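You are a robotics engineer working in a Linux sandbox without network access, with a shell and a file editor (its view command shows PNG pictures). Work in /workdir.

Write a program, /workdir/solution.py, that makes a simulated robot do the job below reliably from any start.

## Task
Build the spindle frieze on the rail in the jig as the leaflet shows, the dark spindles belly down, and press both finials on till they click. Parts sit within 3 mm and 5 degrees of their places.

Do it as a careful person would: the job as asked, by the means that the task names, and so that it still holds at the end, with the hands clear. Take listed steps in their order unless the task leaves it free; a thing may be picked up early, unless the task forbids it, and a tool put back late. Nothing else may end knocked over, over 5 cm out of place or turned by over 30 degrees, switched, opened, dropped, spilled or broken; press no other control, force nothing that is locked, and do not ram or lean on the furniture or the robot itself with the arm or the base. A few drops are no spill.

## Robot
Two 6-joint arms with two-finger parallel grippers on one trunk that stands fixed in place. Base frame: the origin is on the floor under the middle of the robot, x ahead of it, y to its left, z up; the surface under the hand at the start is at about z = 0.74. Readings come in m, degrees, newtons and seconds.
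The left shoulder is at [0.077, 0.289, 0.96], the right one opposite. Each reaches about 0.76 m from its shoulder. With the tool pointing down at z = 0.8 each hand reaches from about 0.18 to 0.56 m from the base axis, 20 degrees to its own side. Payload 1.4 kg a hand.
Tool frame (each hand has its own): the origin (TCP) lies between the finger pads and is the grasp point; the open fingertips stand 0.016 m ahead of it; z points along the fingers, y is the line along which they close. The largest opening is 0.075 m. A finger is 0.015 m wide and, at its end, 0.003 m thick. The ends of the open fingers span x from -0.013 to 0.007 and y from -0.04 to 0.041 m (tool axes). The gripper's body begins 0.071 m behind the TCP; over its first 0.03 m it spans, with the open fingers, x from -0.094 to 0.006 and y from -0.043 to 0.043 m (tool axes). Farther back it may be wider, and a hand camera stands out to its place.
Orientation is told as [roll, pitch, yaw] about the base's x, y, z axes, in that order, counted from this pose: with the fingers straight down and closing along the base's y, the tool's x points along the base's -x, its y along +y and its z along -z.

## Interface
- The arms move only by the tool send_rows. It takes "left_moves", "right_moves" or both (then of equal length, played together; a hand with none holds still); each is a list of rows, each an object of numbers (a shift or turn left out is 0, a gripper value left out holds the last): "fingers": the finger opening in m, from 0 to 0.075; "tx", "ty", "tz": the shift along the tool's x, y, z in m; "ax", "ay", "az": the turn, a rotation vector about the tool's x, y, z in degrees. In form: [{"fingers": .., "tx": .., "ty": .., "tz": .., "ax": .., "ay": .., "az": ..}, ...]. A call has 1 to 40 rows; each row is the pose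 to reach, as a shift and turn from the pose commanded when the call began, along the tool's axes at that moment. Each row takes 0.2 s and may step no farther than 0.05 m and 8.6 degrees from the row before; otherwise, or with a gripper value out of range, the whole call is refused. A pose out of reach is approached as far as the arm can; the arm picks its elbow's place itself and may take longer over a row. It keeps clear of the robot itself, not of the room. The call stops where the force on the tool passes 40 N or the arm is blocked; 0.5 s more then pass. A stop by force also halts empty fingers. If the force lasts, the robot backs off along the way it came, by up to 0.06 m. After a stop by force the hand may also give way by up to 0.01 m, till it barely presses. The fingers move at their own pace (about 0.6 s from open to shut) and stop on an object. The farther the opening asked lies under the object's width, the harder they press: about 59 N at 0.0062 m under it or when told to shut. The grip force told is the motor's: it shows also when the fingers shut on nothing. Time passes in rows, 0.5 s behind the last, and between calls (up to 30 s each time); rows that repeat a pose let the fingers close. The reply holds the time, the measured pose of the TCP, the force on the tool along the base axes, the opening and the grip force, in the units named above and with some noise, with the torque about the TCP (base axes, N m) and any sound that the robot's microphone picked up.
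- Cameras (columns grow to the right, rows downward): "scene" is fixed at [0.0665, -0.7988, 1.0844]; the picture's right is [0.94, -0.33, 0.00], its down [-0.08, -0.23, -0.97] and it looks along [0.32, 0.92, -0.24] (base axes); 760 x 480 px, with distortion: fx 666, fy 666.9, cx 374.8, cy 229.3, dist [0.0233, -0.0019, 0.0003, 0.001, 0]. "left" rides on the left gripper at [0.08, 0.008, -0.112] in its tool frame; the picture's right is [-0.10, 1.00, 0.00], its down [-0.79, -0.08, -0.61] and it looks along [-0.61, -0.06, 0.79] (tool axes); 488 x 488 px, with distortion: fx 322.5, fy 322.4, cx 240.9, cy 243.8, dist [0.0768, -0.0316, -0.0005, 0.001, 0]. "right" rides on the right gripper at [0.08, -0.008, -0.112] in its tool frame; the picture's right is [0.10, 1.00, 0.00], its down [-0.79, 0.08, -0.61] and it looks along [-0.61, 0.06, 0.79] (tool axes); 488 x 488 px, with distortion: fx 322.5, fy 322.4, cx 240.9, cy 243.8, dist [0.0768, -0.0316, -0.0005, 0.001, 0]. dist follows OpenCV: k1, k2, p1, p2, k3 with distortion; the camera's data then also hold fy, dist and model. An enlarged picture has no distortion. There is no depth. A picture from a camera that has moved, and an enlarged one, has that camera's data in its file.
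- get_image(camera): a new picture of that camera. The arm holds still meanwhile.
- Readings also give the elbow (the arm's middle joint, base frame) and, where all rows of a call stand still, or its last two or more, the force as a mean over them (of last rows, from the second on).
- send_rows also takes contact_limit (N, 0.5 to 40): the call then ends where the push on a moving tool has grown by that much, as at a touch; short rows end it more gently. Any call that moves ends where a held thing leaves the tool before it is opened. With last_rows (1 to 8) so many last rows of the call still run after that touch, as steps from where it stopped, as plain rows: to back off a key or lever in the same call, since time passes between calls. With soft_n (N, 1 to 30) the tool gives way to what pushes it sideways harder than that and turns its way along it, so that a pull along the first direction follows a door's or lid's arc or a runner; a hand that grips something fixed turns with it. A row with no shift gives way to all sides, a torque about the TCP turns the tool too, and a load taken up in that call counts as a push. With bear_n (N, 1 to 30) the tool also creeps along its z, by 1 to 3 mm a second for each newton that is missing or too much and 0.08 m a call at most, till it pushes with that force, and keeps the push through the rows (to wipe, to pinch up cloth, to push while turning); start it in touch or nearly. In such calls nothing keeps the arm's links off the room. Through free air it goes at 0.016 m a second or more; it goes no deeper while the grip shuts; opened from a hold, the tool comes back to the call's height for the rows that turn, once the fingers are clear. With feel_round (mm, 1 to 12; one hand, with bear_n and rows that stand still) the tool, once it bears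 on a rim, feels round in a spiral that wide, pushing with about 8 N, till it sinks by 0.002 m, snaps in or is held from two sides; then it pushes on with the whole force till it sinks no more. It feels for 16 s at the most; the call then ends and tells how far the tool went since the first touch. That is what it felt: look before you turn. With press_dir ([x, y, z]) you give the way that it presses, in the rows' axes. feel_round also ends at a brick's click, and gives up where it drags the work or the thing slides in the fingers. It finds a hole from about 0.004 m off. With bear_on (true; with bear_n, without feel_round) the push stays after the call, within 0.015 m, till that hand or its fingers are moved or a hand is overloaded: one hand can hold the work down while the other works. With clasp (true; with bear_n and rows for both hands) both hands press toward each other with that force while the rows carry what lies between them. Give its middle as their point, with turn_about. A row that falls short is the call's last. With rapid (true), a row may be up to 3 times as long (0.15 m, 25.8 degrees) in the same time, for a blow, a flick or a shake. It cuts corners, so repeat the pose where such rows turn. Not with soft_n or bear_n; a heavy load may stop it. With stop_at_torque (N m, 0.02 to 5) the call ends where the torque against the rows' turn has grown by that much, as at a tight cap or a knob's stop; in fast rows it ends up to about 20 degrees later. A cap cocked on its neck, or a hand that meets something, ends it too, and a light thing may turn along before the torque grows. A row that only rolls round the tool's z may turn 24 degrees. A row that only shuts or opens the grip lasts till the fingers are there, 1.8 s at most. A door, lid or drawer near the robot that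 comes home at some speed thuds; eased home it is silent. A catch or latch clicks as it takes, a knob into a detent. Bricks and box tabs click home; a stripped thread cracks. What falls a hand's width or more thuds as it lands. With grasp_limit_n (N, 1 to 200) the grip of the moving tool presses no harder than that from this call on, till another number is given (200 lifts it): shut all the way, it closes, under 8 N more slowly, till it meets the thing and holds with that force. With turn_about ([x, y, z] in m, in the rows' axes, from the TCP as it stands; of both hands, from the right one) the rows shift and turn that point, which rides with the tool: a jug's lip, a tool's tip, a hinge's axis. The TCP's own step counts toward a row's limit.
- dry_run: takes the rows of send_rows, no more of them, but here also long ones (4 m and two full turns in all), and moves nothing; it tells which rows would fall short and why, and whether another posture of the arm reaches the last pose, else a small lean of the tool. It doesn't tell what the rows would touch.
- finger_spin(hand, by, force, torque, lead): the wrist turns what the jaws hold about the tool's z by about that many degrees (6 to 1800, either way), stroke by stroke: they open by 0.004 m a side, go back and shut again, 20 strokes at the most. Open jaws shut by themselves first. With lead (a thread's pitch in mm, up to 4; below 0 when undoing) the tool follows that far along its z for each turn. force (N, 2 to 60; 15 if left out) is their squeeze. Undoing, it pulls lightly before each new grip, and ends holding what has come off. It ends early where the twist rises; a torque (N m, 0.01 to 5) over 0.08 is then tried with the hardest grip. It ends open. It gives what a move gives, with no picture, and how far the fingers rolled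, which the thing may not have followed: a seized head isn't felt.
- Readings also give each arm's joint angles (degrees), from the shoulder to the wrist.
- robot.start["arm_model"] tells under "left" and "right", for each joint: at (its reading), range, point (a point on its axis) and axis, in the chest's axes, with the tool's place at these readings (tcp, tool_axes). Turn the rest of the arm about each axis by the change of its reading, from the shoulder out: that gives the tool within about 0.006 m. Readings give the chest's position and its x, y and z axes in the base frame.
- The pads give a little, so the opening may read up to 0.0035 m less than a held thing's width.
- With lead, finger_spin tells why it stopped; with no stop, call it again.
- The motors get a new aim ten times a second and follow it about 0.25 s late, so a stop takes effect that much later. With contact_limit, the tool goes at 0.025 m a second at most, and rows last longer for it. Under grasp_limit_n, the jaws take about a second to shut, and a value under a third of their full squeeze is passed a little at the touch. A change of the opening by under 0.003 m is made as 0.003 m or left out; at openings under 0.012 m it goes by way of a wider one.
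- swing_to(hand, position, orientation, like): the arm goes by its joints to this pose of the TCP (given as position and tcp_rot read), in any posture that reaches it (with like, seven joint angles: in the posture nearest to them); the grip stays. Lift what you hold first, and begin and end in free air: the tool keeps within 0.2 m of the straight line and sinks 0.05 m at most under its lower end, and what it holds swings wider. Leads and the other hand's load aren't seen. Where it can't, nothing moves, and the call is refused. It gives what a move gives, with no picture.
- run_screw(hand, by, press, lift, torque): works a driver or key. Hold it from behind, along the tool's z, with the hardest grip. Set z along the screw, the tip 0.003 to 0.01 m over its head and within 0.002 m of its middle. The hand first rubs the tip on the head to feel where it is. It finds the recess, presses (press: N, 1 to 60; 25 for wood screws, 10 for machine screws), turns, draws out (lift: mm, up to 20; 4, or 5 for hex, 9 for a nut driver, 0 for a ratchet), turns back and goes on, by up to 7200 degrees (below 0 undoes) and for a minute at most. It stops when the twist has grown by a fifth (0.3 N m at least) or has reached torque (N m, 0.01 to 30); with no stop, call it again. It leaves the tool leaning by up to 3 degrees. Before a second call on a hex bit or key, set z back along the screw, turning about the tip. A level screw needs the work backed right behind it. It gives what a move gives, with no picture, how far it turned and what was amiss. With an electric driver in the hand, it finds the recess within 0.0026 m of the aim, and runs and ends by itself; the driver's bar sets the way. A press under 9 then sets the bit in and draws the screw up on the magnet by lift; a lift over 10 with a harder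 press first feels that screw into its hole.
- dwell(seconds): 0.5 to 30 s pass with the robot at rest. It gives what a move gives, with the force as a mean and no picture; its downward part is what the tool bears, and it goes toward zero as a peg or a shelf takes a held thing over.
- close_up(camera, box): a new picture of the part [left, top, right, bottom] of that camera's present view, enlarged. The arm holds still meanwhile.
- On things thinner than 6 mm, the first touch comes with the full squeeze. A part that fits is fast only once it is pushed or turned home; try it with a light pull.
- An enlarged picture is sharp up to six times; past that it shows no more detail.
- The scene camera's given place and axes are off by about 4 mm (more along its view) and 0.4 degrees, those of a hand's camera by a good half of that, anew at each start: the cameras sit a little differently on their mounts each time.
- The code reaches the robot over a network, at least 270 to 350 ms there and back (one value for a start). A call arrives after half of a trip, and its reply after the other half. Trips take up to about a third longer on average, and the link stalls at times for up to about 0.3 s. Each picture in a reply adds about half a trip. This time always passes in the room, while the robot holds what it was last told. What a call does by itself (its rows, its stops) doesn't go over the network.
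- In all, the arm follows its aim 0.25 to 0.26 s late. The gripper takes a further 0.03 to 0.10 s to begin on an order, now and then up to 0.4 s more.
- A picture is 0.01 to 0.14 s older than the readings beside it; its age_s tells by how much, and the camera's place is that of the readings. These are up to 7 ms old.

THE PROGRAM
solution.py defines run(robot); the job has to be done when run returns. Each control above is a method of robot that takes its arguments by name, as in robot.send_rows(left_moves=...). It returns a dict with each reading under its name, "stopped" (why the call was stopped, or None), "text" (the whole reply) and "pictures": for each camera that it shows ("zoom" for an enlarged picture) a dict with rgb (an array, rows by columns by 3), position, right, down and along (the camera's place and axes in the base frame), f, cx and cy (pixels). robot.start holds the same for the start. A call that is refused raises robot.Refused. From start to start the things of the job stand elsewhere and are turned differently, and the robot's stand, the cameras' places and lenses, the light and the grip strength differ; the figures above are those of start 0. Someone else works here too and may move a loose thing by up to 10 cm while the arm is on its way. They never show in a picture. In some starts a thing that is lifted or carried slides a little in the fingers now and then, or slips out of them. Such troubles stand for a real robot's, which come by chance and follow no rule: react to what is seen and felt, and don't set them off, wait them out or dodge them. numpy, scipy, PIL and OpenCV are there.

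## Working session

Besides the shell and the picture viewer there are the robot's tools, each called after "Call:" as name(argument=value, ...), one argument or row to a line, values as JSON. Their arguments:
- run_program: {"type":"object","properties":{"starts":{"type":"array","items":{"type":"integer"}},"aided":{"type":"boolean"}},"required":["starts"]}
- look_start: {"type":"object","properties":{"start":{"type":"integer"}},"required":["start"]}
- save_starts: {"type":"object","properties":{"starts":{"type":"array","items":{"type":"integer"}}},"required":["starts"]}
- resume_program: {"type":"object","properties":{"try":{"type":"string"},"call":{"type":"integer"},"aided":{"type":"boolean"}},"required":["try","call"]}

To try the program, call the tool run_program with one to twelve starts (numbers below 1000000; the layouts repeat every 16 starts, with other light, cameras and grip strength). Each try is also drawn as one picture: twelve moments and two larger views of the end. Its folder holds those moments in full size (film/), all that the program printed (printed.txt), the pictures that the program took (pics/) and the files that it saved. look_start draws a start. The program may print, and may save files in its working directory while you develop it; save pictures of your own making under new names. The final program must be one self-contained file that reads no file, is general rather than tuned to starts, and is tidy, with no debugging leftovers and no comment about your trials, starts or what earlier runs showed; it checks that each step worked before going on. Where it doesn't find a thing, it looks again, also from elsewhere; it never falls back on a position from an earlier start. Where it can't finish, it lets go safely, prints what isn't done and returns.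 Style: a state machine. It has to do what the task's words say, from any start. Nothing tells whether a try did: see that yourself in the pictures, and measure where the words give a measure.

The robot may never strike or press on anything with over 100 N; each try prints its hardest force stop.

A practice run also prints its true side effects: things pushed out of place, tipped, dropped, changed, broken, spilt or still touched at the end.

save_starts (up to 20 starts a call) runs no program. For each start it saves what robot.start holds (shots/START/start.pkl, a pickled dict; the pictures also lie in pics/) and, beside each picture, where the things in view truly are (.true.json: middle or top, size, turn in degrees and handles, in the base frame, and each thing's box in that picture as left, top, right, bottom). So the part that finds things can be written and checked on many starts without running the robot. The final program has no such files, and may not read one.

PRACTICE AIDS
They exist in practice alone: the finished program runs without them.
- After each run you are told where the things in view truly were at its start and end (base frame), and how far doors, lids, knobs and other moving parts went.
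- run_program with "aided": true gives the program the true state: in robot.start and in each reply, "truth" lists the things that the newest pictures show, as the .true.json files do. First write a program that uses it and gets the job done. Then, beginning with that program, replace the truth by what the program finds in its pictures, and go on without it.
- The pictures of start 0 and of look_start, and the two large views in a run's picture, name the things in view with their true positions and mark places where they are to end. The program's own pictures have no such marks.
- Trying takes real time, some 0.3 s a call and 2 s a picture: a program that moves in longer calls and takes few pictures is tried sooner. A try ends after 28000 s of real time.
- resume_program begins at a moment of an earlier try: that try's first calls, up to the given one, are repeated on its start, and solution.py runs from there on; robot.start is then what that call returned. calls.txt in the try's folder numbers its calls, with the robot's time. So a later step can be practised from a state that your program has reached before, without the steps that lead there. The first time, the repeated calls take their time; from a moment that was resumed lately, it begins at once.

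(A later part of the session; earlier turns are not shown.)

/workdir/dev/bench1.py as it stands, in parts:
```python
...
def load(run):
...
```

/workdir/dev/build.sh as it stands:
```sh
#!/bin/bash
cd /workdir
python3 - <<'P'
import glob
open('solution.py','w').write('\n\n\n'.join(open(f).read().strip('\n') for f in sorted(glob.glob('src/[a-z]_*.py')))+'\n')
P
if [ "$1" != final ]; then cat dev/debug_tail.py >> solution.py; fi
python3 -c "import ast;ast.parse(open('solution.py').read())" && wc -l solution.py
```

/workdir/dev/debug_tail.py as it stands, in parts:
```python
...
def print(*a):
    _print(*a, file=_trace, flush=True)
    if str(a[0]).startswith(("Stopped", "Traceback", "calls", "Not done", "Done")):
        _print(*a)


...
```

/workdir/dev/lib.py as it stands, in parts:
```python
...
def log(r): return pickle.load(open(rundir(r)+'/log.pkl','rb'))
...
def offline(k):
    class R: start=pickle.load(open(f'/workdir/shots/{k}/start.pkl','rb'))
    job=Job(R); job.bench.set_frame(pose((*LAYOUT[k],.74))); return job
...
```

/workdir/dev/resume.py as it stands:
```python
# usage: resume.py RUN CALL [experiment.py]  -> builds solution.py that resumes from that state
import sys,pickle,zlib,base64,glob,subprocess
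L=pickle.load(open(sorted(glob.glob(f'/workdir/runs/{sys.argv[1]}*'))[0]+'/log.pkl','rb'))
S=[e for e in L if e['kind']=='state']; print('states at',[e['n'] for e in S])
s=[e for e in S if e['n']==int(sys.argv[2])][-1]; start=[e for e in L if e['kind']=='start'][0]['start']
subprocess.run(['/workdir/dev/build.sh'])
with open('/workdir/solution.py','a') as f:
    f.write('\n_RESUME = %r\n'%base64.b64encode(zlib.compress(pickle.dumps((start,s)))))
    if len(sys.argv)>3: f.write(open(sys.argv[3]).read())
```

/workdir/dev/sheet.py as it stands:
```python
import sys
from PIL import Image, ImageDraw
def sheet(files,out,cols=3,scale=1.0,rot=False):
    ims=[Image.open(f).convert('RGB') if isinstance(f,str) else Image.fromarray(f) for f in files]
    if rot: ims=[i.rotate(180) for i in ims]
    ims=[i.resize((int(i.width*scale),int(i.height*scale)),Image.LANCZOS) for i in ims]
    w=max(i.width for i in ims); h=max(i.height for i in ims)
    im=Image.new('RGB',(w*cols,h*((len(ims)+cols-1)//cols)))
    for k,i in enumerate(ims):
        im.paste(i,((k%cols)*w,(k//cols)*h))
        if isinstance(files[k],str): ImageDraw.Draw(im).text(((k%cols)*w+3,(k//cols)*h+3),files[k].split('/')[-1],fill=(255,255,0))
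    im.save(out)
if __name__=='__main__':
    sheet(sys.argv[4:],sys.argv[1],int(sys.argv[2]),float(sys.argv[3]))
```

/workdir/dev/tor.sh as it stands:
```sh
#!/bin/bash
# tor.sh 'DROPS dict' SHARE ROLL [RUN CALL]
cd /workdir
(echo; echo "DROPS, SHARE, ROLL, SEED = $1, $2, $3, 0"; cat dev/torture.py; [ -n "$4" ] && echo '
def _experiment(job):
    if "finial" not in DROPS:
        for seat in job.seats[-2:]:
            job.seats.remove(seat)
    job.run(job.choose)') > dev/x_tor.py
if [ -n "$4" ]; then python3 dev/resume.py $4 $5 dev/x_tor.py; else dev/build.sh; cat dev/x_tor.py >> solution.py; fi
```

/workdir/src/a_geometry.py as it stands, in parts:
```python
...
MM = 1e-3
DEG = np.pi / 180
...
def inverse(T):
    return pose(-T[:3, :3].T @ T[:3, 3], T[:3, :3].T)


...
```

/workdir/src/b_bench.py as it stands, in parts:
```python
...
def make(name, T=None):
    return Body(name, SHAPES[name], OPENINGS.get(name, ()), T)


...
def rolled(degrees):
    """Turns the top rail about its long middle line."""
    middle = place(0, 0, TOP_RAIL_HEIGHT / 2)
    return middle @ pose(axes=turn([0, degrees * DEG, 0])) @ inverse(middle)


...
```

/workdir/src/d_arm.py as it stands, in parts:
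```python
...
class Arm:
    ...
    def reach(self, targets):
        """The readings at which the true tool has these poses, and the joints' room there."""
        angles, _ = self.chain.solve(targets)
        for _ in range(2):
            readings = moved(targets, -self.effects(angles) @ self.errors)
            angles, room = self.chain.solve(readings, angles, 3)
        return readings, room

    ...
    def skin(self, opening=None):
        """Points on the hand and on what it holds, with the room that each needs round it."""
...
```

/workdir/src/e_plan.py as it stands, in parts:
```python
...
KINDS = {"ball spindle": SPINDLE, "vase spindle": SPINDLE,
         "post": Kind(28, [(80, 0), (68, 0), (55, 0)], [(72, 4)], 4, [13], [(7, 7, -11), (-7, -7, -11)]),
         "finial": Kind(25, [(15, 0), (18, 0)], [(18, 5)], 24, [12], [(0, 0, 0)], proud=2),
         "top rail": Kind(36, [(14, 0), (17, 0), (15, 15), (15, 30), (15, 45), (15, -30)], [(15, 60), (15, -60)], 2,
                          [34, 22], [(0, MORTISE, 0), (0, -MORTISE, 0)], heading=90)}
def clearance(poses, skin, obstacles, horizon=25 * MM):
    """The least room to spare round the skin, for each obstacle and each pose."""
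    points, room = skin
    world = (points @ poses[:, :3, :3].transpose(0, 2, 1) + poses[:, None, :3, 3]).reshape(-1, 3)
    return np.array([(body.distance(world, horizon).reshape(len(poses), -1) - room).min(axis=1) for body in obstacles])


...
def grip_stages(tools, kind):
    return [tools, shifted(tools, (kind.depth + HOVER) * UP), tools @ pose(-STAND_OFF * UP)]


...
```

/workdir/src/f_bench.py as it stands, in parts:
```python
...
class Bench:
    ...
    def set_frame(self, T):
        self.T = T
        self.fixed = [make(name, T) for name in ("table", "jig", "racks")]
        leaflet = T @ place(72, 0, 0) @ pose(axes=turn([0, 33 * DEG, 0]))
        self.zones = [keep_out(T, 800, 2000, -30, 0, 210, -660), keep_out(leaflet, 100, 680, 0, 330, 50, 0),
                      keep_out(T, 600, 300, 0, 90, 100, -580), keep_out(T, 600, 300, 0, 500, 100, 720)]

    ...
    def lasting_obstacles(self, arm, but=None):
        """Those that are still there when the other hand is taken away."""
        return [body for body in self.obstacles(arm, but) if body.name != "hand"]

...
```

```bash
cd /workdir/dev; cat > t53.py <<'E'
from lib import *
L=log('033'); S=[e for e in L if e['kind']=='state'][-1]
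job=offline(9); b=job.bench; b.set_frame(S['T'])
b.parts=[make(n,T) for n,T,_ in S['parts']]
for a,d in zip(job.arms,S['arms']): a.__dict__.update(d)
part=[p for p in b.parts if p.name=='top rail'][0]
print((inverse(b.T)@part.T)[:3])
T=max((part.T @ rolled(roll) for roll in (90, 180, 270)), key=lambda T: T[2, 2]); print((inverse(b.T)@T)[:3])
kind=KINDS['top rail']
for a in job.arms:
  obs=b.lasting_obstacles(a,but=part)+[make('top rail',T)]
  for g in (0,1,16):
    for tool in T@kind.rescue.poses[g]:
      st=np.array(grip_stages(tool,kind))
      c=clearance(st,a.skin(kind.opening),obs)
      print(a.side,g,'room',a.reach(st)[1]/DEG,'spare',c.min(axis=0)/MM,obs[c.min(axis=1).argmin()].name)
E
python3 t53.py
```

```text
[[ 0.14  0.01  0.99 -0.13]
 [-0.    1.   -0.01 -0.02]
 [-0.99 -0.    0.14  0.02]]
[[ 0.99  0.01 -0.14 -0.12]
 [-0.01  1.    0.   -0.02]
 [ 0.14 -0.    0.99  0.01]]
left 0 room [-57.3 -57.3 -57.3] spare [-0.75  2.44 -3.82] stand
left 0 room [17.87 18.54 18.33] spare [-0.57  2.61 -3.65] stand
left 1 room [-57.3 -57.3 -57.3] spare [-1.34  2.14 -4.23] stand
left 1 room [16.4  17.09 16.61] spare [-1.67  2.14 -4.24] stand
left 16 room [-57.3 -57.3 -57.3] spare [-0.07  3.11 -3.15] stand
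left 16 room [9.65 8.67 8.99] spare [-1.25  1.94 -4.32] stand
right 0 room [8.87 9.7  9.47] spare [-0.75  2.44 -3.82] stand
right 0 room [-57.3 -57.3 -57.3] spare [-0.57  2.61 -3.65] stand
right 1 room [7.81 8.72 8.3 ] spare [-1.34  2.14 -4.23] stand
right 1 room [-57.3 -57.3 -57.3] spare [-1.67  2.14 -4.24] stand
right 16 room [15.97 16.66 16.47] spare [-0.07  3.11 -3.15] stand
right 16 room [-57.3 -57.3 -57.3] spare [-1.25  1.94 -4.32] stand
```

```bash
cd /workdir; dev/tor.sh '{"top rail":3}' 1.0 None; tail -5 solution.py; wc -l solution.py
```

```text
1943 solution.py
        self.seat.tries = 1
    return _carry(self)


Arm.play, Job.carry = play, carry
1993 solution.py
```

Call:
run_program(
  starts=[72,73,74,75,76,77,78,79,80,81,82,83],
  aided=true,
)

```text
start 72: the program ran to its end; ended at 1110 s after 557 calls; force stops 0; side effects: none; picture: runs/034_start72/film.png
truly, at the start (base frame, m): top rail middle [0.317, 0.104, 0.751], turned -85.0 degrees; ball spindle middle [0.395, 0.365, 0.81], turned -90.0 degrees; vase spindle middle [0.34, 0.365, 0.81], turned -90.0 degrees; ball spindle middle [0.45, 0.365, 0.81], turned -90.0 degrees; vase spindle middle [0.505, 0.365, 0.81], turned -90.0 degrees; ball spindle middle [0.56, 0.365, 0.81], turned -90.0 degrees; end post middle [0.485, -0.175, 0.82], turned -90.0 degrees; end post middle [0.55, -0.175, 0.82], turned -90.0 degrees; acorn finial middle [0.366, -0.179, 0.778], turned -100.0 degrees; acorn finial middle [0.44, -0.172, 0.778], turned -96.0 degrees; brass lever middle [0.338, -0.415, 0.755], turned -90.0 degrees; steel lever middle [0.395, -0.415, 0.755], turned -90.0 degrees; copper lever middle [0.451, -0.415, 0.755], turned -90.0 degrees; cross screwdriver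 middle [0.33, -0.635, 0.755], turned 90.0 degrees; dead bolt middle [0.525, -0.394, 0.748], turned -90.0 degrees; latch bolt middle [0.585, -0.4, 0.747], turned -90.0 degrees
truly, at the end (base frame, m): top rail middle [0.46, 0.095, 0.885], turned -90.0 degrees; ball spindle middle [0.46, -0.009, 0.824], turned -150.0 degrees; vase spindle middle [0.46, 0.043, 0.824], turned -150.0 degrees; ball spindle middle [0.461, 0.094, 0.824], turned -135.0 degrees; vase spindle middle [0.46, 0.147, 0.824], turned -120.0 degrees; ball spindle middle [0.46, 0.199, 0.824], turned -105.0 degrees; end post middle [0.46, 0.251, 0.834], turned 90.0 degrees; end post middle [0.46, -0.061, 0.834], turned 0.0 degrees; acorn finial middle [0.46, 0.251, 0.915], turned -40.0 degrees; acorn finial middle [0.46, -0.061, 0.915], turned -80.0 degrees; brass lever middle [0.338, -0.415, 0.755], turned -90.0 degrees; steel lever middle [0.395, -0.415, 0.755], turned -90.0 degrees; copper lever middle [0.451, -0.415, 0.755], turned -90.0 degrees; dead bolt middle [0.525, -0.394, 0.748], turned -90.0 degrees; cross screwdriver middle [0.33, -0.635, 0.755], turned 90.0 degrees; latch bolt middle [0.585, -0.4, 0.747], turned -90.0 degrees
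Done: the frieze is built.
calls 557 real 1045 cpu 183

start 73: the program ran to its end; ended at 472 s after 237 calls; force stops 0; side effects: frieze head on the floor; picture: runs/034_start73/film.png
truly, at the start (base frame, m): top rail middle [0.236, -0.009, 0.751], turned -88.0 degrees; ball spindle middle [0.295, 0.215, 0.81], turned -90.0 degrees; vase spindle middle [0.24, 0.215, 0.81], turned -90.0 degrees; ball spindle middle [0.35, 0.215, 0.81], turned -90.0 degrees; vase spindle middle [0.405, 0.215, 0.81], turned -90.0 degrees; ball spindle middle [0.46, 0.215, 0.81], turned -90.0 degrees; end post middle [0.385, -0.325, 0.82], turned -90.0 degrees; end post middle [0.45, -0.325, 0.82], turned -90.0 degrees; acorn finial middle [0.244, -0.315, 0.778], turned -89.0 degrees; acorn finial middle [0.343, -0.337, 0.778], turned -90.0 degrees; bottom rail middle [0.36, -0.055, 0.763], turned -90.0 degrees; leaflet middle [0.686, -0.161, 0.873], turned -85.0 degrees; dead bolt middle [0.425, -0.544, 0.748], turned -90.0 degrees; latch bolt middle [0.485, -0.55, 0.747], turned -90.0 degrees
truly, at the end (base frame, m): ball spindle middle [0.36, -0.159, 0.824], turned -120.0 degrees; vase spindle middle [0.36, -0.107, 0.824], turned -90.0 degrees; ball spindle middle [0.36, -0.055, 0.824], turned -120.0 degrees; vase spindle middle [0.36, -0.003, 0.824], turned -120.0 degrees; ball spindle middle [0.36, 0.048, 0.824], turned -135.0 degrees; end post middle [0.36, 0.101, 0.834], turned 0.0 degrees; end post middle [0.36, -0.211, 0.834], turned 0.0 degrees; acorn finial middle [0.244, -0.315, 0.778], turned -89.0 degrees; acorn finial middle [0.343, -0.337, 0.778], turned -90.0 degrees; steel lever middle [0.295, -0.565, 0.755], turned -90.0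 degrees; copper lever middle [0.351, -0.565, 0.755], turned -90.0 degrees; dead bolt middle [0.425, -0.544, 0.748], turned -90.0 degrees; latch bolt middle [0.485, -0.55, 0.747], turned -90.0 degrees; bottom rail middle [0.36, -0.055, 0.763], turned -90.0 degrees
truly, parts that move: lift brake lever turns from 0 (shut) to 25 (open) degrees: -0 at the start, -0 to -0 on the way, -0 at the end; lift crank wheel turns from 0 (shut) to 2880 (open) degrees: -0 at the start, -0 to -0 on the way, -0 at the end
Stopped: no hand can get at the top rail
Not done: top rail at +0 mm along the rail; finial at +156 mm along the rail; finial at -156 mm along the rail
calls 237 real 568 cpu 94

start 74: the program ran to its end; ended at 433 s after 220 calls; force stops 0; side effects: frieze head on the floor; picture: runs/034_start74/film.png
truly, at the start (base frame, m): top rail middle [0.259, 0.0, 0.751], turned 99.0 degrees; ball spindle middle [0.295, 0.265, 0.81], turned -90.0 degrees; vase spindle middle [0.24, 0.265, 0.81], turned -90.0 degrees; ball spindle middle [0.35, 0.265, 0.81], turned -90.0 degrees; vase spindle middle [0.405, 0.265, 0.81], turned -90.0 degrees; ball spindle middle [0.46, 0.265, 0.81], turned -90.0 degrees; end post middle [0.385, -0.275, 0.82], turned -90.0 degrees; end post middle [0.45, -0.275, 0.82], turned -90.0 degrees; acorn finial middle [0.259, -0.275, 0.778], turned -89.0 degrees; acorn finial middle [0.336, -0.266, 0.778], turned -83.0 degrees; bottom rail middle [0.36, -0.005, 0.763], turned -90.0 degrees; dead bolt middle [0.425, -0.494, 0.748], turned -90.0 degrees; steel lever middle [0.295, -0.515, 0.755], turned -90.0 degrees; copper lever middle [0.351, -0.515, 0.755], turned -90.0 degrees; leaflet middle [0.548, 0.006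, 0.873], turned -84.0 degrees; brass lever middle [0.238, -0.515, 0.755], turned -90.0 degrees
truly, at the end (base frame, m): ball spindle middle [0.36, -0.109, 0.824], turned -135.0 degrees; vase spindle middle [0.36, -0.057, 0.824], turned -165.0 degrees; ball spindle middle [0.36, -0.005, 0.824], turned -135.0 degrees; vase spindle middle [0.36, 0.047, 0.824], turned -135.0 degrees; ball spindle middle [0.36, 0.099, 0.824], turned -119.0 degrees; end post middle [0.36, 0.151, 0.834], turned 0.0 degrees; end post middle [0.36, -0.161, 0.834], turned 0.0 degrees; acorn finial middle [0.259, -0.275, 0.778], turned -89.0 degrees; acorn finial middle [0.336, -0.266, 0.778], turned -83.0 degrees; steel lever middle [0.295, -0.515, 0.755], turned -90.0 degrees; brass lever middle [0.238, -0.515, 0.755], turned -90.0 degrees; copper lever middle [0.351, -0.515, 0.755], turned -90.0 degrees; dead bolt middle [0.425, -0.494, 0.748], turned -90.0 degrees; latch bolt middle [0.485, -0.5, 0.747], turned -90.0 degrees; bottom rail middle [0.36, -0.005, 0.763], turned -90.0 degrees
truly, parts that move: lift crank wheel turns from 0 (shut) to 2880 (open) degrees: -0 at the start, -0 to -0 on the way, -0 at the end
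Stopped: no hand can get at the top rail
Not done: top rail at +0 mm along the rail; finial at +156 mm along the rail; finial at -156 mm along the rail
calls 220 real 494 cpu 81

start 75: the program ran to its end; ended at 627 s after 329 calls; force stops 0; side effects: none; picture: runs/034_start75/film.png
truly, at the start (base frame, m): top rail middle [0.232, 0.073, 0.751], turned -79.0 degrees; ball spindle middle [0.295, 0.365, 0.81], turned -90.0 degrees; vase spindle middle [0.24, 0.365, 0.81], turned -90.0 degrees; ball spindle middle [0.35, 0.365, 0.81], turned -90.0 degrees; vase spindle middle [0.405, 0.365, 0.81], turned -90.0 degrees; ball spindle middle [0.46, 0.365, 0.81], turned -90.0 degrees; end post middle [0.385, -0.175, 0.82], turned -90.0 degrees; end post middle [0.45, -0.175, 0.82], turned -90.0 degrees; acorn finial middle [0.255, -0.171, 0.778], turned -98.0 degrees; acorn finial middle [0.33, -0.183, 0.778], turned -85.0 degrees; bottom rail middle [0.36, 0.095, 0.763], turned -90.0 degrees; lift crank wheel middle [0.23, 0.81, 1.017], turned to -0.0 degrees (shut 0.0, open 2880.0); lift brake lever middle [0.409, 0.865, 0.805], turned to -0.0 degrees (shut 0.0, open 25.0); leaflet middle [0.696, 0.051, 0.873], turned -84.0 degrees
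truly, at the end (base frame, m): top rail middle [0.296, 0.061, 0.751], turned 90.0 degrees; ball spindle middle [0.359, -0.009, 0.824], turned -150.0 degrees; vase spindle middle [0.36, 0.043, 0.824], turned -120.0 degrees; ball spindle middle [0.359, 0.095, 0.824], turned -135.0 degrees; vase spindle middle [0.36, 0.147, 0.824], turned -120.0 degrees; ball spindle middle [0.36, 0.199, 0.824], turned -105.0 degrees; end post middle [0.36, 0.251, 0.834], turned 0.0 degrees; end post middle [0.36, -0.061, 0.834], turned 0.0 degrees; acorn finial middle [0.255, -0.171, 0.778], turned -98.0 degrees; acorn finial middle [0.33, -0.183, 0.778], turned -85.0 degrees; steel lever middle [0.295, -0.415, 0.755], turned -90.0 degrees; brass lever middle [0.238, -0.415, 0.755], turned -90.0 degrees; copper lever middle [0.351, -0.415, 0.755], turned -90.0 degrees; dead bolt middle [0.425, -0.394, 0.748], turned -90.0 degrees; latch bolt middle [0.485, -0.4, 0.747], turned -90.0 degrees; bottom rail middle [0.36, 0.095, 0.763], turned -90.0 degrees
truly, parts that move: lift crank wheel turns from 0 (shut) to 2880 (open) degrees: -0 at the start, -0 to -0 on the way, -0 at the end; lift brake lever turns from 0 (shut) to 25 (open) degrees: -0 at the start, -0 to -0 on the way, -0 at the end
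Stopped: no hand can get at the top rail
Not done: top rail at +0 mm along the rail; finial at +156 mm along the rail; finial at -156 mm along the rail
calls 329 real 688 cpu 114

start 76: the program ran to its end; ended at 649 s after 323 calls; force stops 0; side effects: none; picture: runs/034_start76/film.png
truly, at the start (base frame, m): top rail middle [0.277, 0.127, 0.751], turned -85.0 degrees; ball spindle middle [0.345, 0.365, 0.81], turned -90.0 degrees; vase spindle middle [0.29, 0.365, 0.81], turned -90.0 degrees; ball spindle middle [0.4, 0.365, 0.81], turned -90.0 degrees; vase spindle middle [0.455, 0.365, 0.81], turned -90.0 degrees; ball spindle middle [0.51, 0.365, 0.81], turned -90.0 degrees; end post middle [0.435, -0.175, 0.82], turned -90.0 degrees; end post middle [0.5, -0.175, 0.82], turned -90.0 degrees; acorn finial middle [0.321, -0.168, 0.778], turned -102.0 degrees; acorn finial middle [0.37, -0.17, 0.778], turned -81.0 degrees; bottom rail middle [0.41, 0.095, 0.763], turned -90.0 degrees; leaflet middle [0.691, 0.19, 0.873], turned -94.0 degrees; brass lever middle [0.288, -0.415, 0.755], turned -90.0 degrees; steel lever middle [0.345, -0.415, 0.755], turned -90.0 degrees; dead bolt middle [0.475, -0.394, 0.748], turned -90.0 degrees
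truly, at the end (base frame, m): top rail middle [0.248, 0.091, 0.757], turned -94.0 degrees; ball spindle middle [0.41, -0.009, 0.824], turned -151.0 degrees; vase spindle middle [0.41, 0.043, 0.824], turned -150.0 degrees; ball spindle middle [0.399, 0.095, 0.825], turned -134.0 degrees; vase spindle middle [0.41, 0.147, 0.824], turned -121.0 degrees; ball spindle middle [0.399, 0.199, 0.825], turned -105.0 degrees; end post middle [0.41, 0.251, 0.834], turned 0.0 degrees; end post middle [0.41, -0.061, 0.834], turned 0.0 degrees; acorn finial middle [0.321, -0.168, 0.778], turned -102.0 degrees; acorn finial middle [0.37, -0.17, 0.778], turned -81.0 degrees; brass lever middle [0.288, -0.415, 0.755], turned -90.0 degrees; steel lever middle [0.345, -0.415, 0.755], turned -90.0 degrees; copper lever middle [0.401, -0.415, 0.755], turned -90.0 degrees; dead bolt middle [0.475, -0.394, 0.748], turned -90.0 degrees; latch bolt middle [0.535, -0.4, 0.747], turned -90.0 degrees; bottom rail middle [0.41, 0.095, 0.763], turned -90.0 degrees
Stopped: no ball spindle was found
Not done: ball spindle at +0 mm along the rail; ball spindle at +104 mm along the rail; top rail at +0 mm along the rail; finial at +156 mm along the rail; finial at -156 mm along the rail
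calls 323 real 680 cpu 119

start 77: the program ran to its end; ended at 459 s after 230 calls; force stops 0; side effects: none; picture: runs/034_start77/film.png
truly, at the start (base frame, m): top rail middle [0.333, -0.147, 0.751], turned -104.0 degrees; ball spindle middle [0.395, 0.165, 0.81], turned -90.0 degrees; vase spindle middle [0.34, 0.165, 0.81], turned -90.0 degrees; ball spindle middle [0.45, 0.165, 0.81], turned -90.0 degrees; vase spindle middle [0.505, 0.165, 0.81], turned -90.0 degrees; ball spindle middle [0.56, 0.165, 0.81], turned -90.0 degrees; end post middle [0.485, -0.375, 0.82], turned -90.0 degrees; end post middle [0.55, -0.375, 0.82], turned -90.0 degrees; acorn finial middle [0.341, -0.386, 0.778], turned -88.0 degrees; acorn finial middle [0.394, -0.374, 0.778], turned -84.0 degrees; lift crank wheel middle [0.33, 0.61, 1.017], turned to -0.0 degrees (shut 0.0, open 2880.0); brass lever middle [0.338, -0.615, 0.755], turned -90.0 degrees; steel lever middle [0.395, -0.615, 0.755], turned -90.0 degrees; copper lever middle [0.451, -0.615, 0.755], turned -90.0 degrees; lift brake lever middle [0.509, 0.665, 0.805], turned to -0.0 degrees (shut 0.0, open 25.0); dead bolt middle [0.525, -0.594, 0.748], turned -90.0 degrees
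truly, at the end (base frame, m): top rail middle [0.323, -0.132, 0.751], turned -112.0 degrees; ball spindle middle [0.46, -0.209, 0.824], turned -150.0 degrees; vase spindle middle [0.46, -0.157, 0.824], turned -135.0 degrees; ball spindle middle [0.46, -0.105, 0.824], turned -120.0 degrees; vase spindle middle [0.46, -0.053, 0.824], turned -119.0 degrees; ball spindle middle [0.46, -0.001, 0.824], turned -119.0 degrees; end post middle [0.46, 0.051, 0.834], turned 0.0 degrees; end post middle [0.46, -0.261, 0.834], turned 0.0 degrees; acorn finial middle [0.341, -0.386, 0.778], turned -88.0 degrees; acorn finial middle [0.394, -0.374, 0.778], turned -84.0 degrees; lift crank wheel middle [0.33, 0.61, 1.017], turned to -0.0 degrees (shut 0.0, open 2880.0); brass lever middle [0.338, -0.615, 0.755], turned -90.0 degrees; steel lever middle [0.395, -0.615, 0.755], turned -90.0 degrees; copper lever middle [0.451, -0.615, 0.755], turned -90.0 degrees; bottom rail middle [0.46, -0.105, 0.763], turned -90.0 degrees; dead bolt middle [0.525, -0.594, 0.748], turned -90.0 degrees
truly, parts that move: lift crank wheel turns from 0 (shut) to 2880 (open) degrees: -0 at the start, -0 to -0 on the way, -0 at the end; lift brake lever turns from 0 (shut) to 25 (open) degrees: -0 at the start, -0 to -0 on the way, -0 at the end
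Stopped: the top rail can't be put back
Not done: top rail at +0 mm along the rail; finial at +156 mm along the rail; finial at -156 mm along the rail
calls 230 real 492 cpu 71

start 78: the program ran to its end; ended at 823 s after 431 calls; force stops 0; side effects: none; picture: runs/034_start78/film.png
truly, at the start (base frame, m): top rail middle [0.372, 0.031, 0.751], turned -92.0 degrees; ball spindle middle [0.445, 0.315, 0.81], turned -90.0 degrees; vase spindle middle [0.39, 0.315, 0.81], turned -90.0 degrees; ball spindle middle [0.5, 0.315, 0.81], turned -90.0 degrees; vase spindle middle [0.555, 0.315, 0.81], turned -90.0 degrees; ball spindle middle [0.61, 0.315, 0.81], turned -90.0 degrees; end post middle [0.535, -0.225, 0.82], turned -90.0 degrees; end post middle [0.6, -0.225, 0.82], turned -90.0 degrees; acorn finial middle [0.42, -0.217, 0.778], turned -93.0 degrees; acorn finial middle [0.479, -0.228, 0.778], turned -87.0 degrees; lift crank wheel middle [0.38, 0.76, 1.017], turned to -0.0 degrees (shut 0.0, open 2880.0); bottom rail middle [0.51, 0.045, 0.763], turned -90.0 degrees
truly, at the end (base frame, m): top rail middle [0.51, 0.045, 0.885], turned -90.0 degrees; ball spindle middle [0.51, -0.059, 0.824], turned -135.0 degrees; vase spindle middle [0.51, -0.006, 0.824], turned -135.0 degrees; ball spindle middle [0.51, 0.045, 0.824], turned -120.0 degrees; vase spindle middle [0.51, 0.097, 0.824], turned -105.0 degrees; ball spindle middle [0.51, 0.149, 0.824], turned -105.0 degrees; end post middle [0.51, 0.201, 0.834], turned 0.0 degrees; end post middle [0.51, -0.111, 0.834], turned -90.0 degrees; acorn finial middle [0.51, -0.111, 0.915], turned -76.0 degrees; acorn finial middle [0.51, 0.201, 0.915], turned -61.0 degrees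; brass lever middle [0.388, -0.465, 0.755], turned -90.0 degrees; steel lever middle [0.445, -0.465, 0.755], turned -90.0 degrees; copper lever middle [0.501, -0.465, 0.755], turned -90.0 degrees; dead bolt middle [0.575, -0.444, 0.748], turned -90.0 degrees; lift crank wheel middle [0.38, 0.76, 1.017], turned to -0.0 degrees (shut 0.0, open 2880.0); cross screwdriver middle [0.38, -0.685, 0.755], turned 90.0 degrees
truly, parts that move: lift crank wheel turns from 0 (shut) to 2880 (open) degrees: -0 at the start, -0 to -0 on the way, -0 at the end
Done: the frieze is built.
calls 431 real 838 cpu 142

start 79: the program ran to its end; ended at 635 s after 296 calls; force stops 0; side effects: frieze head on the floor; picture: runs/034_start79/film.png
truly, at the start (base frame, m): top rail middle [0.379, -0.025, 0.751], turned -98.0 degrees; ball spindle middle [0.445, 0.265, 0.81], turned -90.0 degrees; vase spindle middle [0.39, 0.265, 0.81], turned -90.0 degrees; ball spindle middle [0.5, 0.265, 0.81], turned -90.0 degrees; vase spindle middle [0.555, 0.265, 0.81], turned -90.0 degrees; ball spindle middle [0.61, 0.265, 0.81], turned -90.0 degrees; end post middle [0.535, -0.275, 0.82], turned -90.0 degrees; end post middle [0.6, -0.275, 0.82], turned -90.0 degrees; acorn finial middle [0.401, -0.27, 0.778], turned -85.0 degrees; acorn finial middle [0.489, -0.267, 0.778], turned -90.0 degrees; lift crank wheel middle [0.38, 0.71, 1.017], turned to -0.0 degrees (shut 0.0, open 2880.0); brass lever middle [0.388, -0.515, 0.755], turned -90.0 degrees; steel lever middle [0.445, -0.515, 0.755], turned -90.0 degrees; copper lever middle [0.501, -0.515, 0.755], turned -90.0 degrees; cross screwdriver middle [0.38, -0.735, 0.755], turned 90.0 degrees; dead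 bolt middle [0.575, -0.494, 0.748], turned -90.0 degrees
truly, at the end (base frame, m): top rail middle [0.201, 0.165, 0.017], turned 124.0 degrees; ball spindle middle [0.51, -0.11, 0.824], turned -135.0 degrees; vase spindle middle [0.51, -0.057, 0.824], turned -105.0 degrees; ball spindle middle [0.51, -0.005, 0.824], turned -120.0 degrees; vase spindle middle [0.51, 0.046, 0.824], turned -105.0 degrees; ball spindle middle [0.51, 0.099, 0.824], turned -120.0 degrees; end post middle [0.51, 0.151, 0.834], turned -90.0 degrees; end post middle [0.51, -0.162, 0.834], turned 0.0 degrees; acorn finial middle [0.401, -0.27, 0.778], turned -85.0 degrees; acorn finial middle [0.489, -0.267, 0.778], turned -90.0 degrees; brass lever middle [0.388, -0.515, 0.755], turned -90.0 degrees; steel lever middle [0.445, -0.515, 0.755], turned -90.0 degrees; lift crank wheel middle [0.38, 0.71, 1.017], turned to -0.0 degrees (shut 0.0, open 2880.0); copper lever middle [0.501, -0.515, 0.755], turned -90.0 degrees; dead bolt middle [0.575, -0.494, 0.748], turned -90.0 degrees
truly, parts that move: lift crank wheel turns from 0 (shut) to 2880 (open) degrees: -0 at the start, -0 to -0 on the way, -0 at the end
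Stopped: no top rail was found
Not done: top rail at +0 mm along the rail; finial at +156 mm along the rail; finial at -156 mm along the rail
calls 296 real 697 cpu 143

start 80: the program ran to its end; ended at 590 s after 282 calls; force stops 0; side effects: none; picture: runs/034_start80/film.png
truly, at the start (base frame, m): top rail middle [0.291, 0.031, 0.751], turned 96.0 degrees; ball spindle middle [0.345, 0.265, 0.81], turned -90.0 degrees; vase spindle middle [0.29, 0.265, 0.81], turned -90.0 degrees; ball spindle middle [0.4, 0.265, 0.81], turned -90.0 degrees; vase spindle middle [0.455, 0.265, 0.81], turned -90.0 degrees; end post middle [0.435, -0.275, 0.82], turned -90.0 degrees; end post middle [0.5, -0.275, 0.82], turned -90.0 degrees; acorn finial middle [0.309, -0.281, 0.778], turned -87.0 degrees; acorn finial middle [0.38, -0.269, 0.778], turned -103.0 degrees; bottom rail middle [0.41, -0.005, 0.763], turned -90.0 degrees; leaflet middle [0.666, -0.064, 0.873], turned -88.0 degrees; lift brake lever middle [0.459, 0.765, 0.805], turned to -0.0 degrees (shut 0.0, open 25.0); dead bolt middle [0.475, -0.494, 0.748], turned -90.0 degrees; steel lever middle [0.345, -0.515, 0.755], turned -90.0 degrees; copper lever middle [0.401, -0.515, 0.755], turned -90.0 degrees
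truly, at the end (base frame, m): top rail middle [0.268, 0.0, 0.751], turned 93.0 degrees; ball spindle middle [0.41, -0.109, 0.824], turned -120.0 degrees; vase spindle middle [0.41, -0.057, 0.824], turned -120.0 degrees; ball spindle middle [0.399, -0.005, 0.825], turned -135.0 degrees; vase spindle middle [0.4, 0.047, 0.825], turned -134.0 degrees; ball spindle middle [0.41, 0.099, 0.824], turned -120.0 degrees; end post middle [0.41, 0.151, 0.834], turned 0.0 degrees; end post middle [0.41, -0.161, 0.834], turned 0.0 degrees; acorn finial middle [0.309, -0.281, 0.778], turned -87.0 degrees; acorn finial middle [0.38, -0.269, 0.778], turned -103.0 degrees; brass lever middle [0.288, -0.515, 0.755], turned -90.0 degrees; steel lever middle [0.345, -0.515, 0.755], turned -90.0 degrees; copper lever middle [0.401, -0.515, 0.755], turned -90.0 degrees; dead bolt middle [0.475, -0.494, 0.748], turned -90.0 degrees; latch bolt middle [0.535, -0.5, 0.747], turned -90.0 degrees
truly, parts that move: lift brake lever turns from 0 (shut) to 25 (open) degrees: -0 at the start, -0 to -0 on the way, -0 at the end; lift crank wheel turns from 0 (shut) to 2880 (open) degrees: -0 at the start, -0 to -0 on the way, -0 at the end
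Stopped: no ball spindle was found
Not done: ball spindle at +0 mm along the rail; vase spindle at +52 mm along the rail; top rail at +0 mm along the rail; finial at +156 mm along the rail; finial at -156 mm along the rail
calls 282 real 612 cpu 99

start 81: the program ran to its end; ended at 460 s after 229 calls; force stops 0; side effects: frieze head on the floor; picture: runs/034_start81/film.png
truly, at the start (base frame, m): top rail middle [0.357, -0.05, 0.751], turned 89.0 degrees; ball spindle middle [0.395, 0.265, 0.81], turned -90.0 degrees; vase spindle middle [0.34, 0.265, 0.81], turned -90.0 degrees; ball spindle middle [0.45, 0.265, 0.81], turned -90.0 degrees; vase spindle middle [0.505, 0.265, 0.81], turned -90.0 degrees; ball spindle middle [0.56, 0.265, 0.81], turned -90.0 degrees; end post middle [0.485, -0.275, 0.82], turned -90.0 degrees; end post middle [0.55, -0.275, 0.82], turned -90.0 degrees; acorn finial middle [0.347, -0.28, 0.778], turned -102.0 degrees; acorn finial middle [0.414, -0.281, 0.778], turned -87.0 degrees; bottom rail middle [0.46, -0.005, 0.763], turned -90.0 degrees
truly, at the end (base frame, m): top rail middle [0.357, -0.208, 0.017], turned 86.0 degrees; ball spindle middle [0.459, -0.109, 0.824], turned -135.0 degrees; vase spindle middle [0.46, -0.057, 0.824], turned -131.0 degrees; ball spindle middle [0.459, -0.005, 0.824], turned -120.0 degrees; vase spindle middle [0.459, 0.047, 0.824], turned -135.0 degrees; ball spindle middle [0.459, 0.099, 0.824], turned -120.0 degrees; end post middle [0.459, 0.151, 0.834], turned -90.0 degrees; end post middle [0.46, -0.161, 0.834], turned 0.0 degrees; acorn finial middle [0.347, -0.28, 0.778], turned -102.0 degrees; acorn finial middle [0.414, -0.281, 0.778], turned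 -87.0 degrees; brass lever middle [0.338, -0.515, 0.755], turned -90.0 degrees; steel lever middle [0.395, -0.515, 0.755], turned -90.0 degrees; copper lever middle [0.451, -0.515, 0.755], turned -90.0 degrees; lift crank wheel middle [0.33, 0.71, 1.017], turned to -0.0 degrees (shut 0.0, open 2880.0); dead bolt middle [0.525, -0.494, 0.748], turned -90.0 degrees; latch bolt middle [0.585, -0.5, 0.747], turned -90.0 degrees
truly, parts that move: lift crank wheel turns from 0 (shut) to 2880 (open) degrees: -0 at the start, -0 to -0 on the way, -0 at the end
Stopped: no hand can get at the top rail
Not done: top rail at +0 mm along the rail; finial at +156 mm along the rail; finial at -156 mm along the rail
calls 229 real 523 cpu 86

start 82: the program ran to its end; ended at 610 s after 298 calls; force stops 0; side effects: none; picture: runs/034_start82/film.png
truly, at the start (base frame, m): top rail middle [0.394, -0.03, 0.751], turned -100.0 degrees; ball spindle middle [0.445, 0.215, 0.81], turned -90.0 degrees; vase spindle middle [0.39, 0.215, 0.81], turned -90.0 degrees; ball spindle middle [0.5, 0.215, 0.81], turned -90.0 degrees; vase spindle middle [0.555, 0.215, 0.81], turned -90.0 degrees; ball spindle middle [0.61, 0.215, 0.81], turned -90.0 degrees; end post middle [0.535, -0.325, 0.82], turned -90.0 degrees; end post middle [0.6, -0.325, 0.82], turned -90.0 degrees; acorn finial middle [0.409, -0.324, 0.778], turned -113.0 degrees; acorn finial middle [0.488, -0.333, 0.778], turned -84.0 degrees; lift crank wheel middle [0.38, 0.66, 1.017], turned to -0.0 degrees (shut 0.0, open 2880.0); bottom rail middle [0.51, -0.055, 0.763], turned -90.0 degrees; lift brake lever middle [0.559, 0.715, 0.805], turned to -0.0 degrees (shut 0.0, open 25.0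)
truly, at the end (base frame, m): top rail middle [0.345, -0.075, 0.751], turned -86.0 degrees; ball spindle middle [0.51, -0.159, 0.824], turned -120.0 degrees; vase spindle middle [0.51, -0.107, 0.824], turned -135.0 degrees; ball spindle middle [0.51, -0.055, 0.824], turned -105.0 degrees; vase spindle middle [0.51, -0.003, 0.824], turned -90.0 degrees; ball spindle middle [0.5, 0.047, 0.825], turned -105.0 degrees; end post middle [0.51, 0.101, 0.834], turned -90.0 degrees; end post middle [0.51, -0.211, 0.834], turned -90.0 degrees; acorn finial middle [0.409, -0.324, 0.778], turned -113.0 degrees; acorn finial middle [0.488, -0.333, 0.778], turned -84.0 degrees; lift crank wheel middle [0.38, 0.66, 1.017], turned to -0.0 degrees (shut 0.0, open 2880.0); brass lever middle [0.388, -0.565, 0.755], turned -90.0 degrees; steel lever middle [0.445, -0.565, 0.755], turned -90.0 degrees; copper lever middle [0.501, -0.565, 0.755], turned -90.0 degrees; dead bolt middle [0.575, -0.544, 0.748], turned -90.0 degrees
truly, parts that move: lift crank wheel turns from 0 (shut) to 2880 (open) degrees: -0 at the start, -0 to -0 on the way, -0 at the end; lift brake lever turns from 0 (shut) to 25 (open) degrees: -0 at the start, -0 to -0 on the way, -0 at the end
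Stopped: no ball spindle was found
Not done: ball spindle at +104 mm along the rail; top rail at +0 mm along the rail; finial at +156 mm along the rail; finial at -156 mm along the rail
calls 298 real 635 cpu 112

start 83: the program ran to its end; ended at 441 s after 233 calls; force stops 0; side effects: none; picture: runs/034_start83/film.png
truly, at the start (base frame, m): top rail middle [0.425, -0.03, 0.751], turned 82.0 degrees; ball spindle middle [0.445, 0.215, 0.81], turned -90.0 degrees; vase spindle middle [0.39, 0.215, 0.81], turned -90.0 degrees; ball spindle middle [0.5, 0.215, 0.81], turned -90.0 degrees; vase spindle middle [0.555, 0.215, 0.81], turned -90.0 degrees; ball spindle middle [0.61, 0.215, 0.81], turned -90.0 degrees; end post middle [0.535, -0.325, 0.82], turned -90.0 degrees; end post middle [0.6, -0.325, 0.82], turned -90.0 degrees; acorn finial middle [0.422, -0.333, 0.778], turned -87.0 degrees; acorn finial middle [0.491, -0.329, 0.778], turned -84.0 degrees; bottom rail middle [0.51, -0.055, 0.763], turned -90.0 degrees
truly, at the end (base frame, m): top rail middle [0.449, -0.052, 0.751], turned 91.0 degrees; ball spindle middle [0.51, -0.16, 0.824], turned -120.0 degrees; vase spindle middle [0.51, -0.108, 0.824], turned -135.0 degrees; ball spindle middle [0.51, -0.056, 0.824], turned -105.0 degrees; vase spindle middle [0.51, -0.003, 0.824], turned -75.0 degrees; ball spindle middle [0.509, 0.048, 0.824], turned -105.0 degrees; end post middle [0.51, 0.101, 0.834], turned -90.0 degrees; end post middle [0.51, -0.212, 0.834], turned -90.0 degrees; acorn finial middle [0.422, -0.333, 0.778], turned -87.0 degrees; acorn finial middle [0.491, -0.329, 0.778], turned -84.0 degrees; brass lever middle [0.388, -0.565, 0.755],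 turned -90.0 degrees; steel lever middle [0.445, -0.565, 0.755], turned -90.0 degrees; copper lever middle [0.501, -0.565, 0.755], turned -90.0 degrees; dead bolt middle [0.575, -0.544, 0.748], turned -90.0 degrees
truly, parts that move: lift crank wheel turns from 0 (shut) to 2880 (open) degrees: -0 at the start, -0 to -0 on the way, -0 at the end
Stopped: no hand can take the top rail to its place
Not done: top rail at +0 mm along the rail; finial at +156 mm along the rail; finial at -156 mm along the rail
calls 233 real 503 cpu 79
```

```bash
cd /workdir; for d in runs/034*; do echo "== $(basename $d)"; awk '/^DROP /{f=1} f' $d/trace.txt | grep -v "^    fit\|^      misfit\|^    bear\|camera not placed" | sed -e "s/ at +0 mm along the rail//" -e "s/ mm along the rail//" -e "s/{'stopped': '\([^;']*\).*/\1]/" | grep -v "^CHOOSE\|^CLOSE\|^LIFT\|^RELEASE\|^LOWER\|^FINISH\|^calls\|^Not done\|^GIVE" | awk '/finial at/{exit} /APPROACH.*finial/{exit} {print}' | cut -c1-100 | tr '\n' ';' | sed 's/ ;/;/g; s/;DROP /\nDROP /g'; echo; done
```

```text
== 034_start72
DROP top rail row 8 of 16 from [-34.   -8.7 189.8];TRUTH landed [([-142.0, 3.0, 11.0], -89.0, 180)];DROPPED 254;MISSING 256;HUNT 256;INSPECT 258;APPROACH 262 top rail | right tilt 0 heading 92;MISSING 265;HUNT 265;APPROACH 268 top rail | right tilt 0 heading 91;MEET 276;APPROACH 277 top rail | left tilt 92 heading -87;HAND_OVER 284;TAKE_BACK 287;CARRY 288;ALIGN 290;CHECK 316;INSPECT 322;APPROACH 326 top rail | left tilt 10 heading -90;CARRY 337;   [call 338: {'heard': 'thud'}]
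DROP top rail row 11 of 17 from [-33.7 -12.2 190.9];TRUTH landed [([-136.0, -9.0, 11.0], 100.0, 180)];DROPPED 340;MISSING 342;HUNT 342;INSPECT 350;APPROACH 354 top rail | left tilt 0 heading -79;MEET 363;APPROACH 365 top rail | right tilt 92 heading 80;HAND_OVER 372;TAKE_BACK 375;CARRY 376;ALIGN 378;CHECK 413;INSPECT 419;APPROACH 423 top rail | left tilt 20 heading -90;CARRY 434;   [call 435: {'heard': 'thud'}]
DROP top rail row 6 of 16 from [-55.   16.9 176.3];TRUTH landed [([-87.0, 31.0, 11.0], -90.0, 0)];DROPPED 437;MISSING 439;HUNT 439;INSPECT 441;APPROACH 445 top rail | left tilt 15 heading -90;CARRY 454;ALIGN 455;CHECK 475;
== 034_start73
DROP top rail row 13 of 15 from [ -0.6   1.5 179. ];   [call 207: {'heard': 'thud, thud'}];TRUTH landed [([-54.0, -168.0, -729.0], -166.0, 180)];DROPPED 208;CHECK 210;MISSING 216;HUNT 216;INSPECT 231;Stopped: no hand can get at the top rail;
== 034_start74
DROP top rail row 12 of 14 from [  0.5  -0.8 180.9];   [call 194: {'heard': 'thud, thud'}];TRUTH landed [([176.0, -23.0, -729.0], 98.0, 180)];DROPPED 195;CHECK 197;MISSING 203;HUNT 203;INSPECT 214;Stopped: no hand can get at the top rail;
== 034_start75
DROP top rail row 4 of 15 from [-63.1   6.5 142.3];TRUTH landed [([-85.0, -9.0, 11.0], -84.0, 0)];DROPPED 209;MISSING 211;HUNT 211;INSPECT 213;APPROACH 217 top rail | left tilt 15 heading -84;CARRY 226
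DROP top rail row 6 of 15 from [-57.1 -18.3 181.3];TRUTH landed [([-75.0, -17.0, 17.0], -94.0, 82)];DROPPED 229;MISSING 231;HUNT 231;INSPECT 233;APPROACH 237 top rail | right tilt 8 heading 86;MEET 247;APPROACH 249 top rail | left tilt 66 heading -29;HAND_OVER 258;TAKE_BACK 261;CARRY 262;ALIGN 264;CHECK 294;INSPECT 300;APPROACH 304 top rail | left tilt 15 heading -90;CARRY 317;   [call 318: {'heard': 'thud'}]
DROP top rail row 5 of 16 from [-50.5 -31.7 163.3];TRUTH landed [([-64.0, -37.0, 11.0], 90.0, 0)];DROPPED 320;MISSING 322;HUNT 322;INSPECT 324;Stopped: no hand can get at the top rail;
== 034_start76
DROP top rail row 13 of 15 from [  0.8  -1.8 179.3];TRUTH landed [([-159.0, -2.0, 17.0], -94.0, 82)];DROPPED 235;CHECK 237;MISSING 243;HUNT 243;INSPECT 251;HUNT 270;Stopped: no ball spindle was found;
== 034_start77
DROP top rail row 14 of 17 from [  0.1   0.3 180.5];TRUTH landed [([-76.0, -1.0, 11.0], -97.0, 180)];DROPPED 182;CHECK 184;MISSING 191;HUNT 191;INSPECT 194;APPROACH 198 top rail | right tilt 0 heading 83;MEET 207;APPROACH 208 top rail | left tilt 90 heading -89;HAND_OVER 217;TAKE_BACK 220;CARRY 221;TAKE_BACK 222;Stopped: the top rail can't be put back;
== 034_start78
DROP top rail row 5 of 16 from [-61.6 -13.4 153.5];TRUTH landed [([-82.0, -5.0, 11.0], -91.0, 0)];DROPPED 217;MISSING 219;HUNT 219;INSPECT 221;APPROACH 227 top rail | left tilt 30 heading -91;CARRY 240;   [call 241: {'heard': 'thud'}]
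DROP top rail row 6 of 15 from [-30.3  -6.  189.8];TRUTH landed [([-164.0, -2.0, 11.0], -85.0, 0)];DROPPED 243;MISSING 245;HUNT 245;INSPECT 256;APPROACH 261 top rail | left tilt 30 heading -85;CARRY 274;   [call 275: {'heard': 'thud'}]
DROP top rail row 6 of 18 from [-56.3  -6.8 151.5];TRUTH landed [([-84.0, 2.0, 11.0], -86.0, 0)];DROPPED 277;CHECK 279;MISSING 285;HUNT 285;INSPECT 287;APPROACH 293 top rail | left tilt 30 heading -86;CARRY 304;ALIGN 305;CHECK 323;
== 034_start79
DROP top rail row 14 of 16 from [  0.4   1.2 182.5];   [call 216: {'heard': 'thud, thud'}];TRUTH landed [([-307.0, 168.0, -723.0], 124.0, 82)];DROPPED 217;CHECK 219;MISSING 226;HUNT 226;INSPECT 238;APPROACH 244 top rail | left tilt 8 heading -90;MISSING 251;HUNT 251;APPROACH 259 top rail | left tilt 8 heading -90;MISSING 261;HUNT 261;Stopped: no top rail was found;
== 034_start80
DROP top rail row 13 of 16 from [  0.8  -1.5 180.9];TRUTH landed [([-139.0, 10.0, 11.0], 93.0, 180)];DROPPED 189;CHECK 191;MISSING 197;HUNT 197;INSPECT 200;HUNT 219;Stopped: no ball spindle was found;
== 034_start81
DROP top rail row 8 of 16 from [-51.4 -36.8 195.6];   [call 196: {'heard': 'thud'}];TRUTH landed [([-102.0, -204.0, -723.0], 86.0, 82)];DROPPED 197;MISSING 199;HUNT 199;INSPECT 210;APPROACH 216 top rail | left tilt 8 heading -90;MISSING 225;HUNT 225;Stopped: no hand can get at the top rail;
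== 034_start82
DROP top rail row 13 of 16 from [  0.5  -0.8 181.9];TRUTH landed [([-165.0, -29.0, 11.0], -86.0, 180)];DROPPED 213;CHECK 215;MISSING 222;HUNT 222;INSPECT 233;HUNT 244;Stopped: no ball spindle was found;
== 034_start83
DROP top rail row 5 of 15 from [-41.2  -4.4 169.3];TRUTH landed [([-60.0, -2.0, 11.0], 91.0, 0)];DROPPED 215;CHECK 217;MISSING 224;HUNT 224;INSPECT 227;Stopped: no hand can take the top rail to its place;
```

```bash
cd /workdir/dev; cat > t54.py <<'E'
from lib import *
for d in sorted(glob.glob('/workdir/runs/*')):
    if not os.path.exists(d+'/log.pkl'): continue
    try: L=pickle.load(open(d+'/log.pkl','rb'))
    except Exception as e: continue
    calls=[e for e in L if e.get('kind')=='call']
    for i,e in enumerate(calls):
        st=str(e['reply'].get('stopped'))
        if 'left the tool' in st or 'held thing' in st:
            side='left' if 'left_moves' in e['kw'] else 'right'
            rows=e['kw'][side+'_moves']
            prev=[c for c in calls[:i] if c['name']=='send_rows' and side+'_moves' in c['kw']]
            grasp=[c for c in prev if c['kw'][side+'_moves'][0].get('fingers')==0][-1]
            b=[x for x in L if x.get('bench') is not None and x['n']<=e['n']]
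            o=b[-1]['bench'][:3,3] if b else 0
            after=[x for x in L if x.get('kind')=='locate' and x['n']>e['n'] and x['score']>.75 and not x['held'] and x['name']=='top rail']
            print(os.path.basename(d),e['n'],st[:60],'rows',len(rows),'w',grasp['reply'][side+'_grip_width'],'calls since',e['n']-grasp['n'],'dt %.1f'%(e['reply']['t']-grasp['reply']['t']),
                  'from',((np.array(grasp['reply'][side+'_position'])-o)/MM).round(),'at',((np.array(e['reply'][side+'_position'])-o)/MM).round(),e['reply'].get('heard'),
                  'found',(((after[0]['T'][:3,3]-o)/MM).round(),after[0]['T'][2,2].round(2)) if after else None)
E
python3 t54.py; grep -l "held thing" ../runs/*/calls.txt ../runs/*/printed.txt 2>/dev/null | head -20
```

```text
../runs/024_start4108/printed.txtTraceback (most recent call last):
  File "/workdir/dev/t54.py", line 6, in <module>
    calls=[e for e in L if e.get('kind')=='call']
                           ^^^^^
AttributeError: 'tuple' object has no attribute 'get'
```

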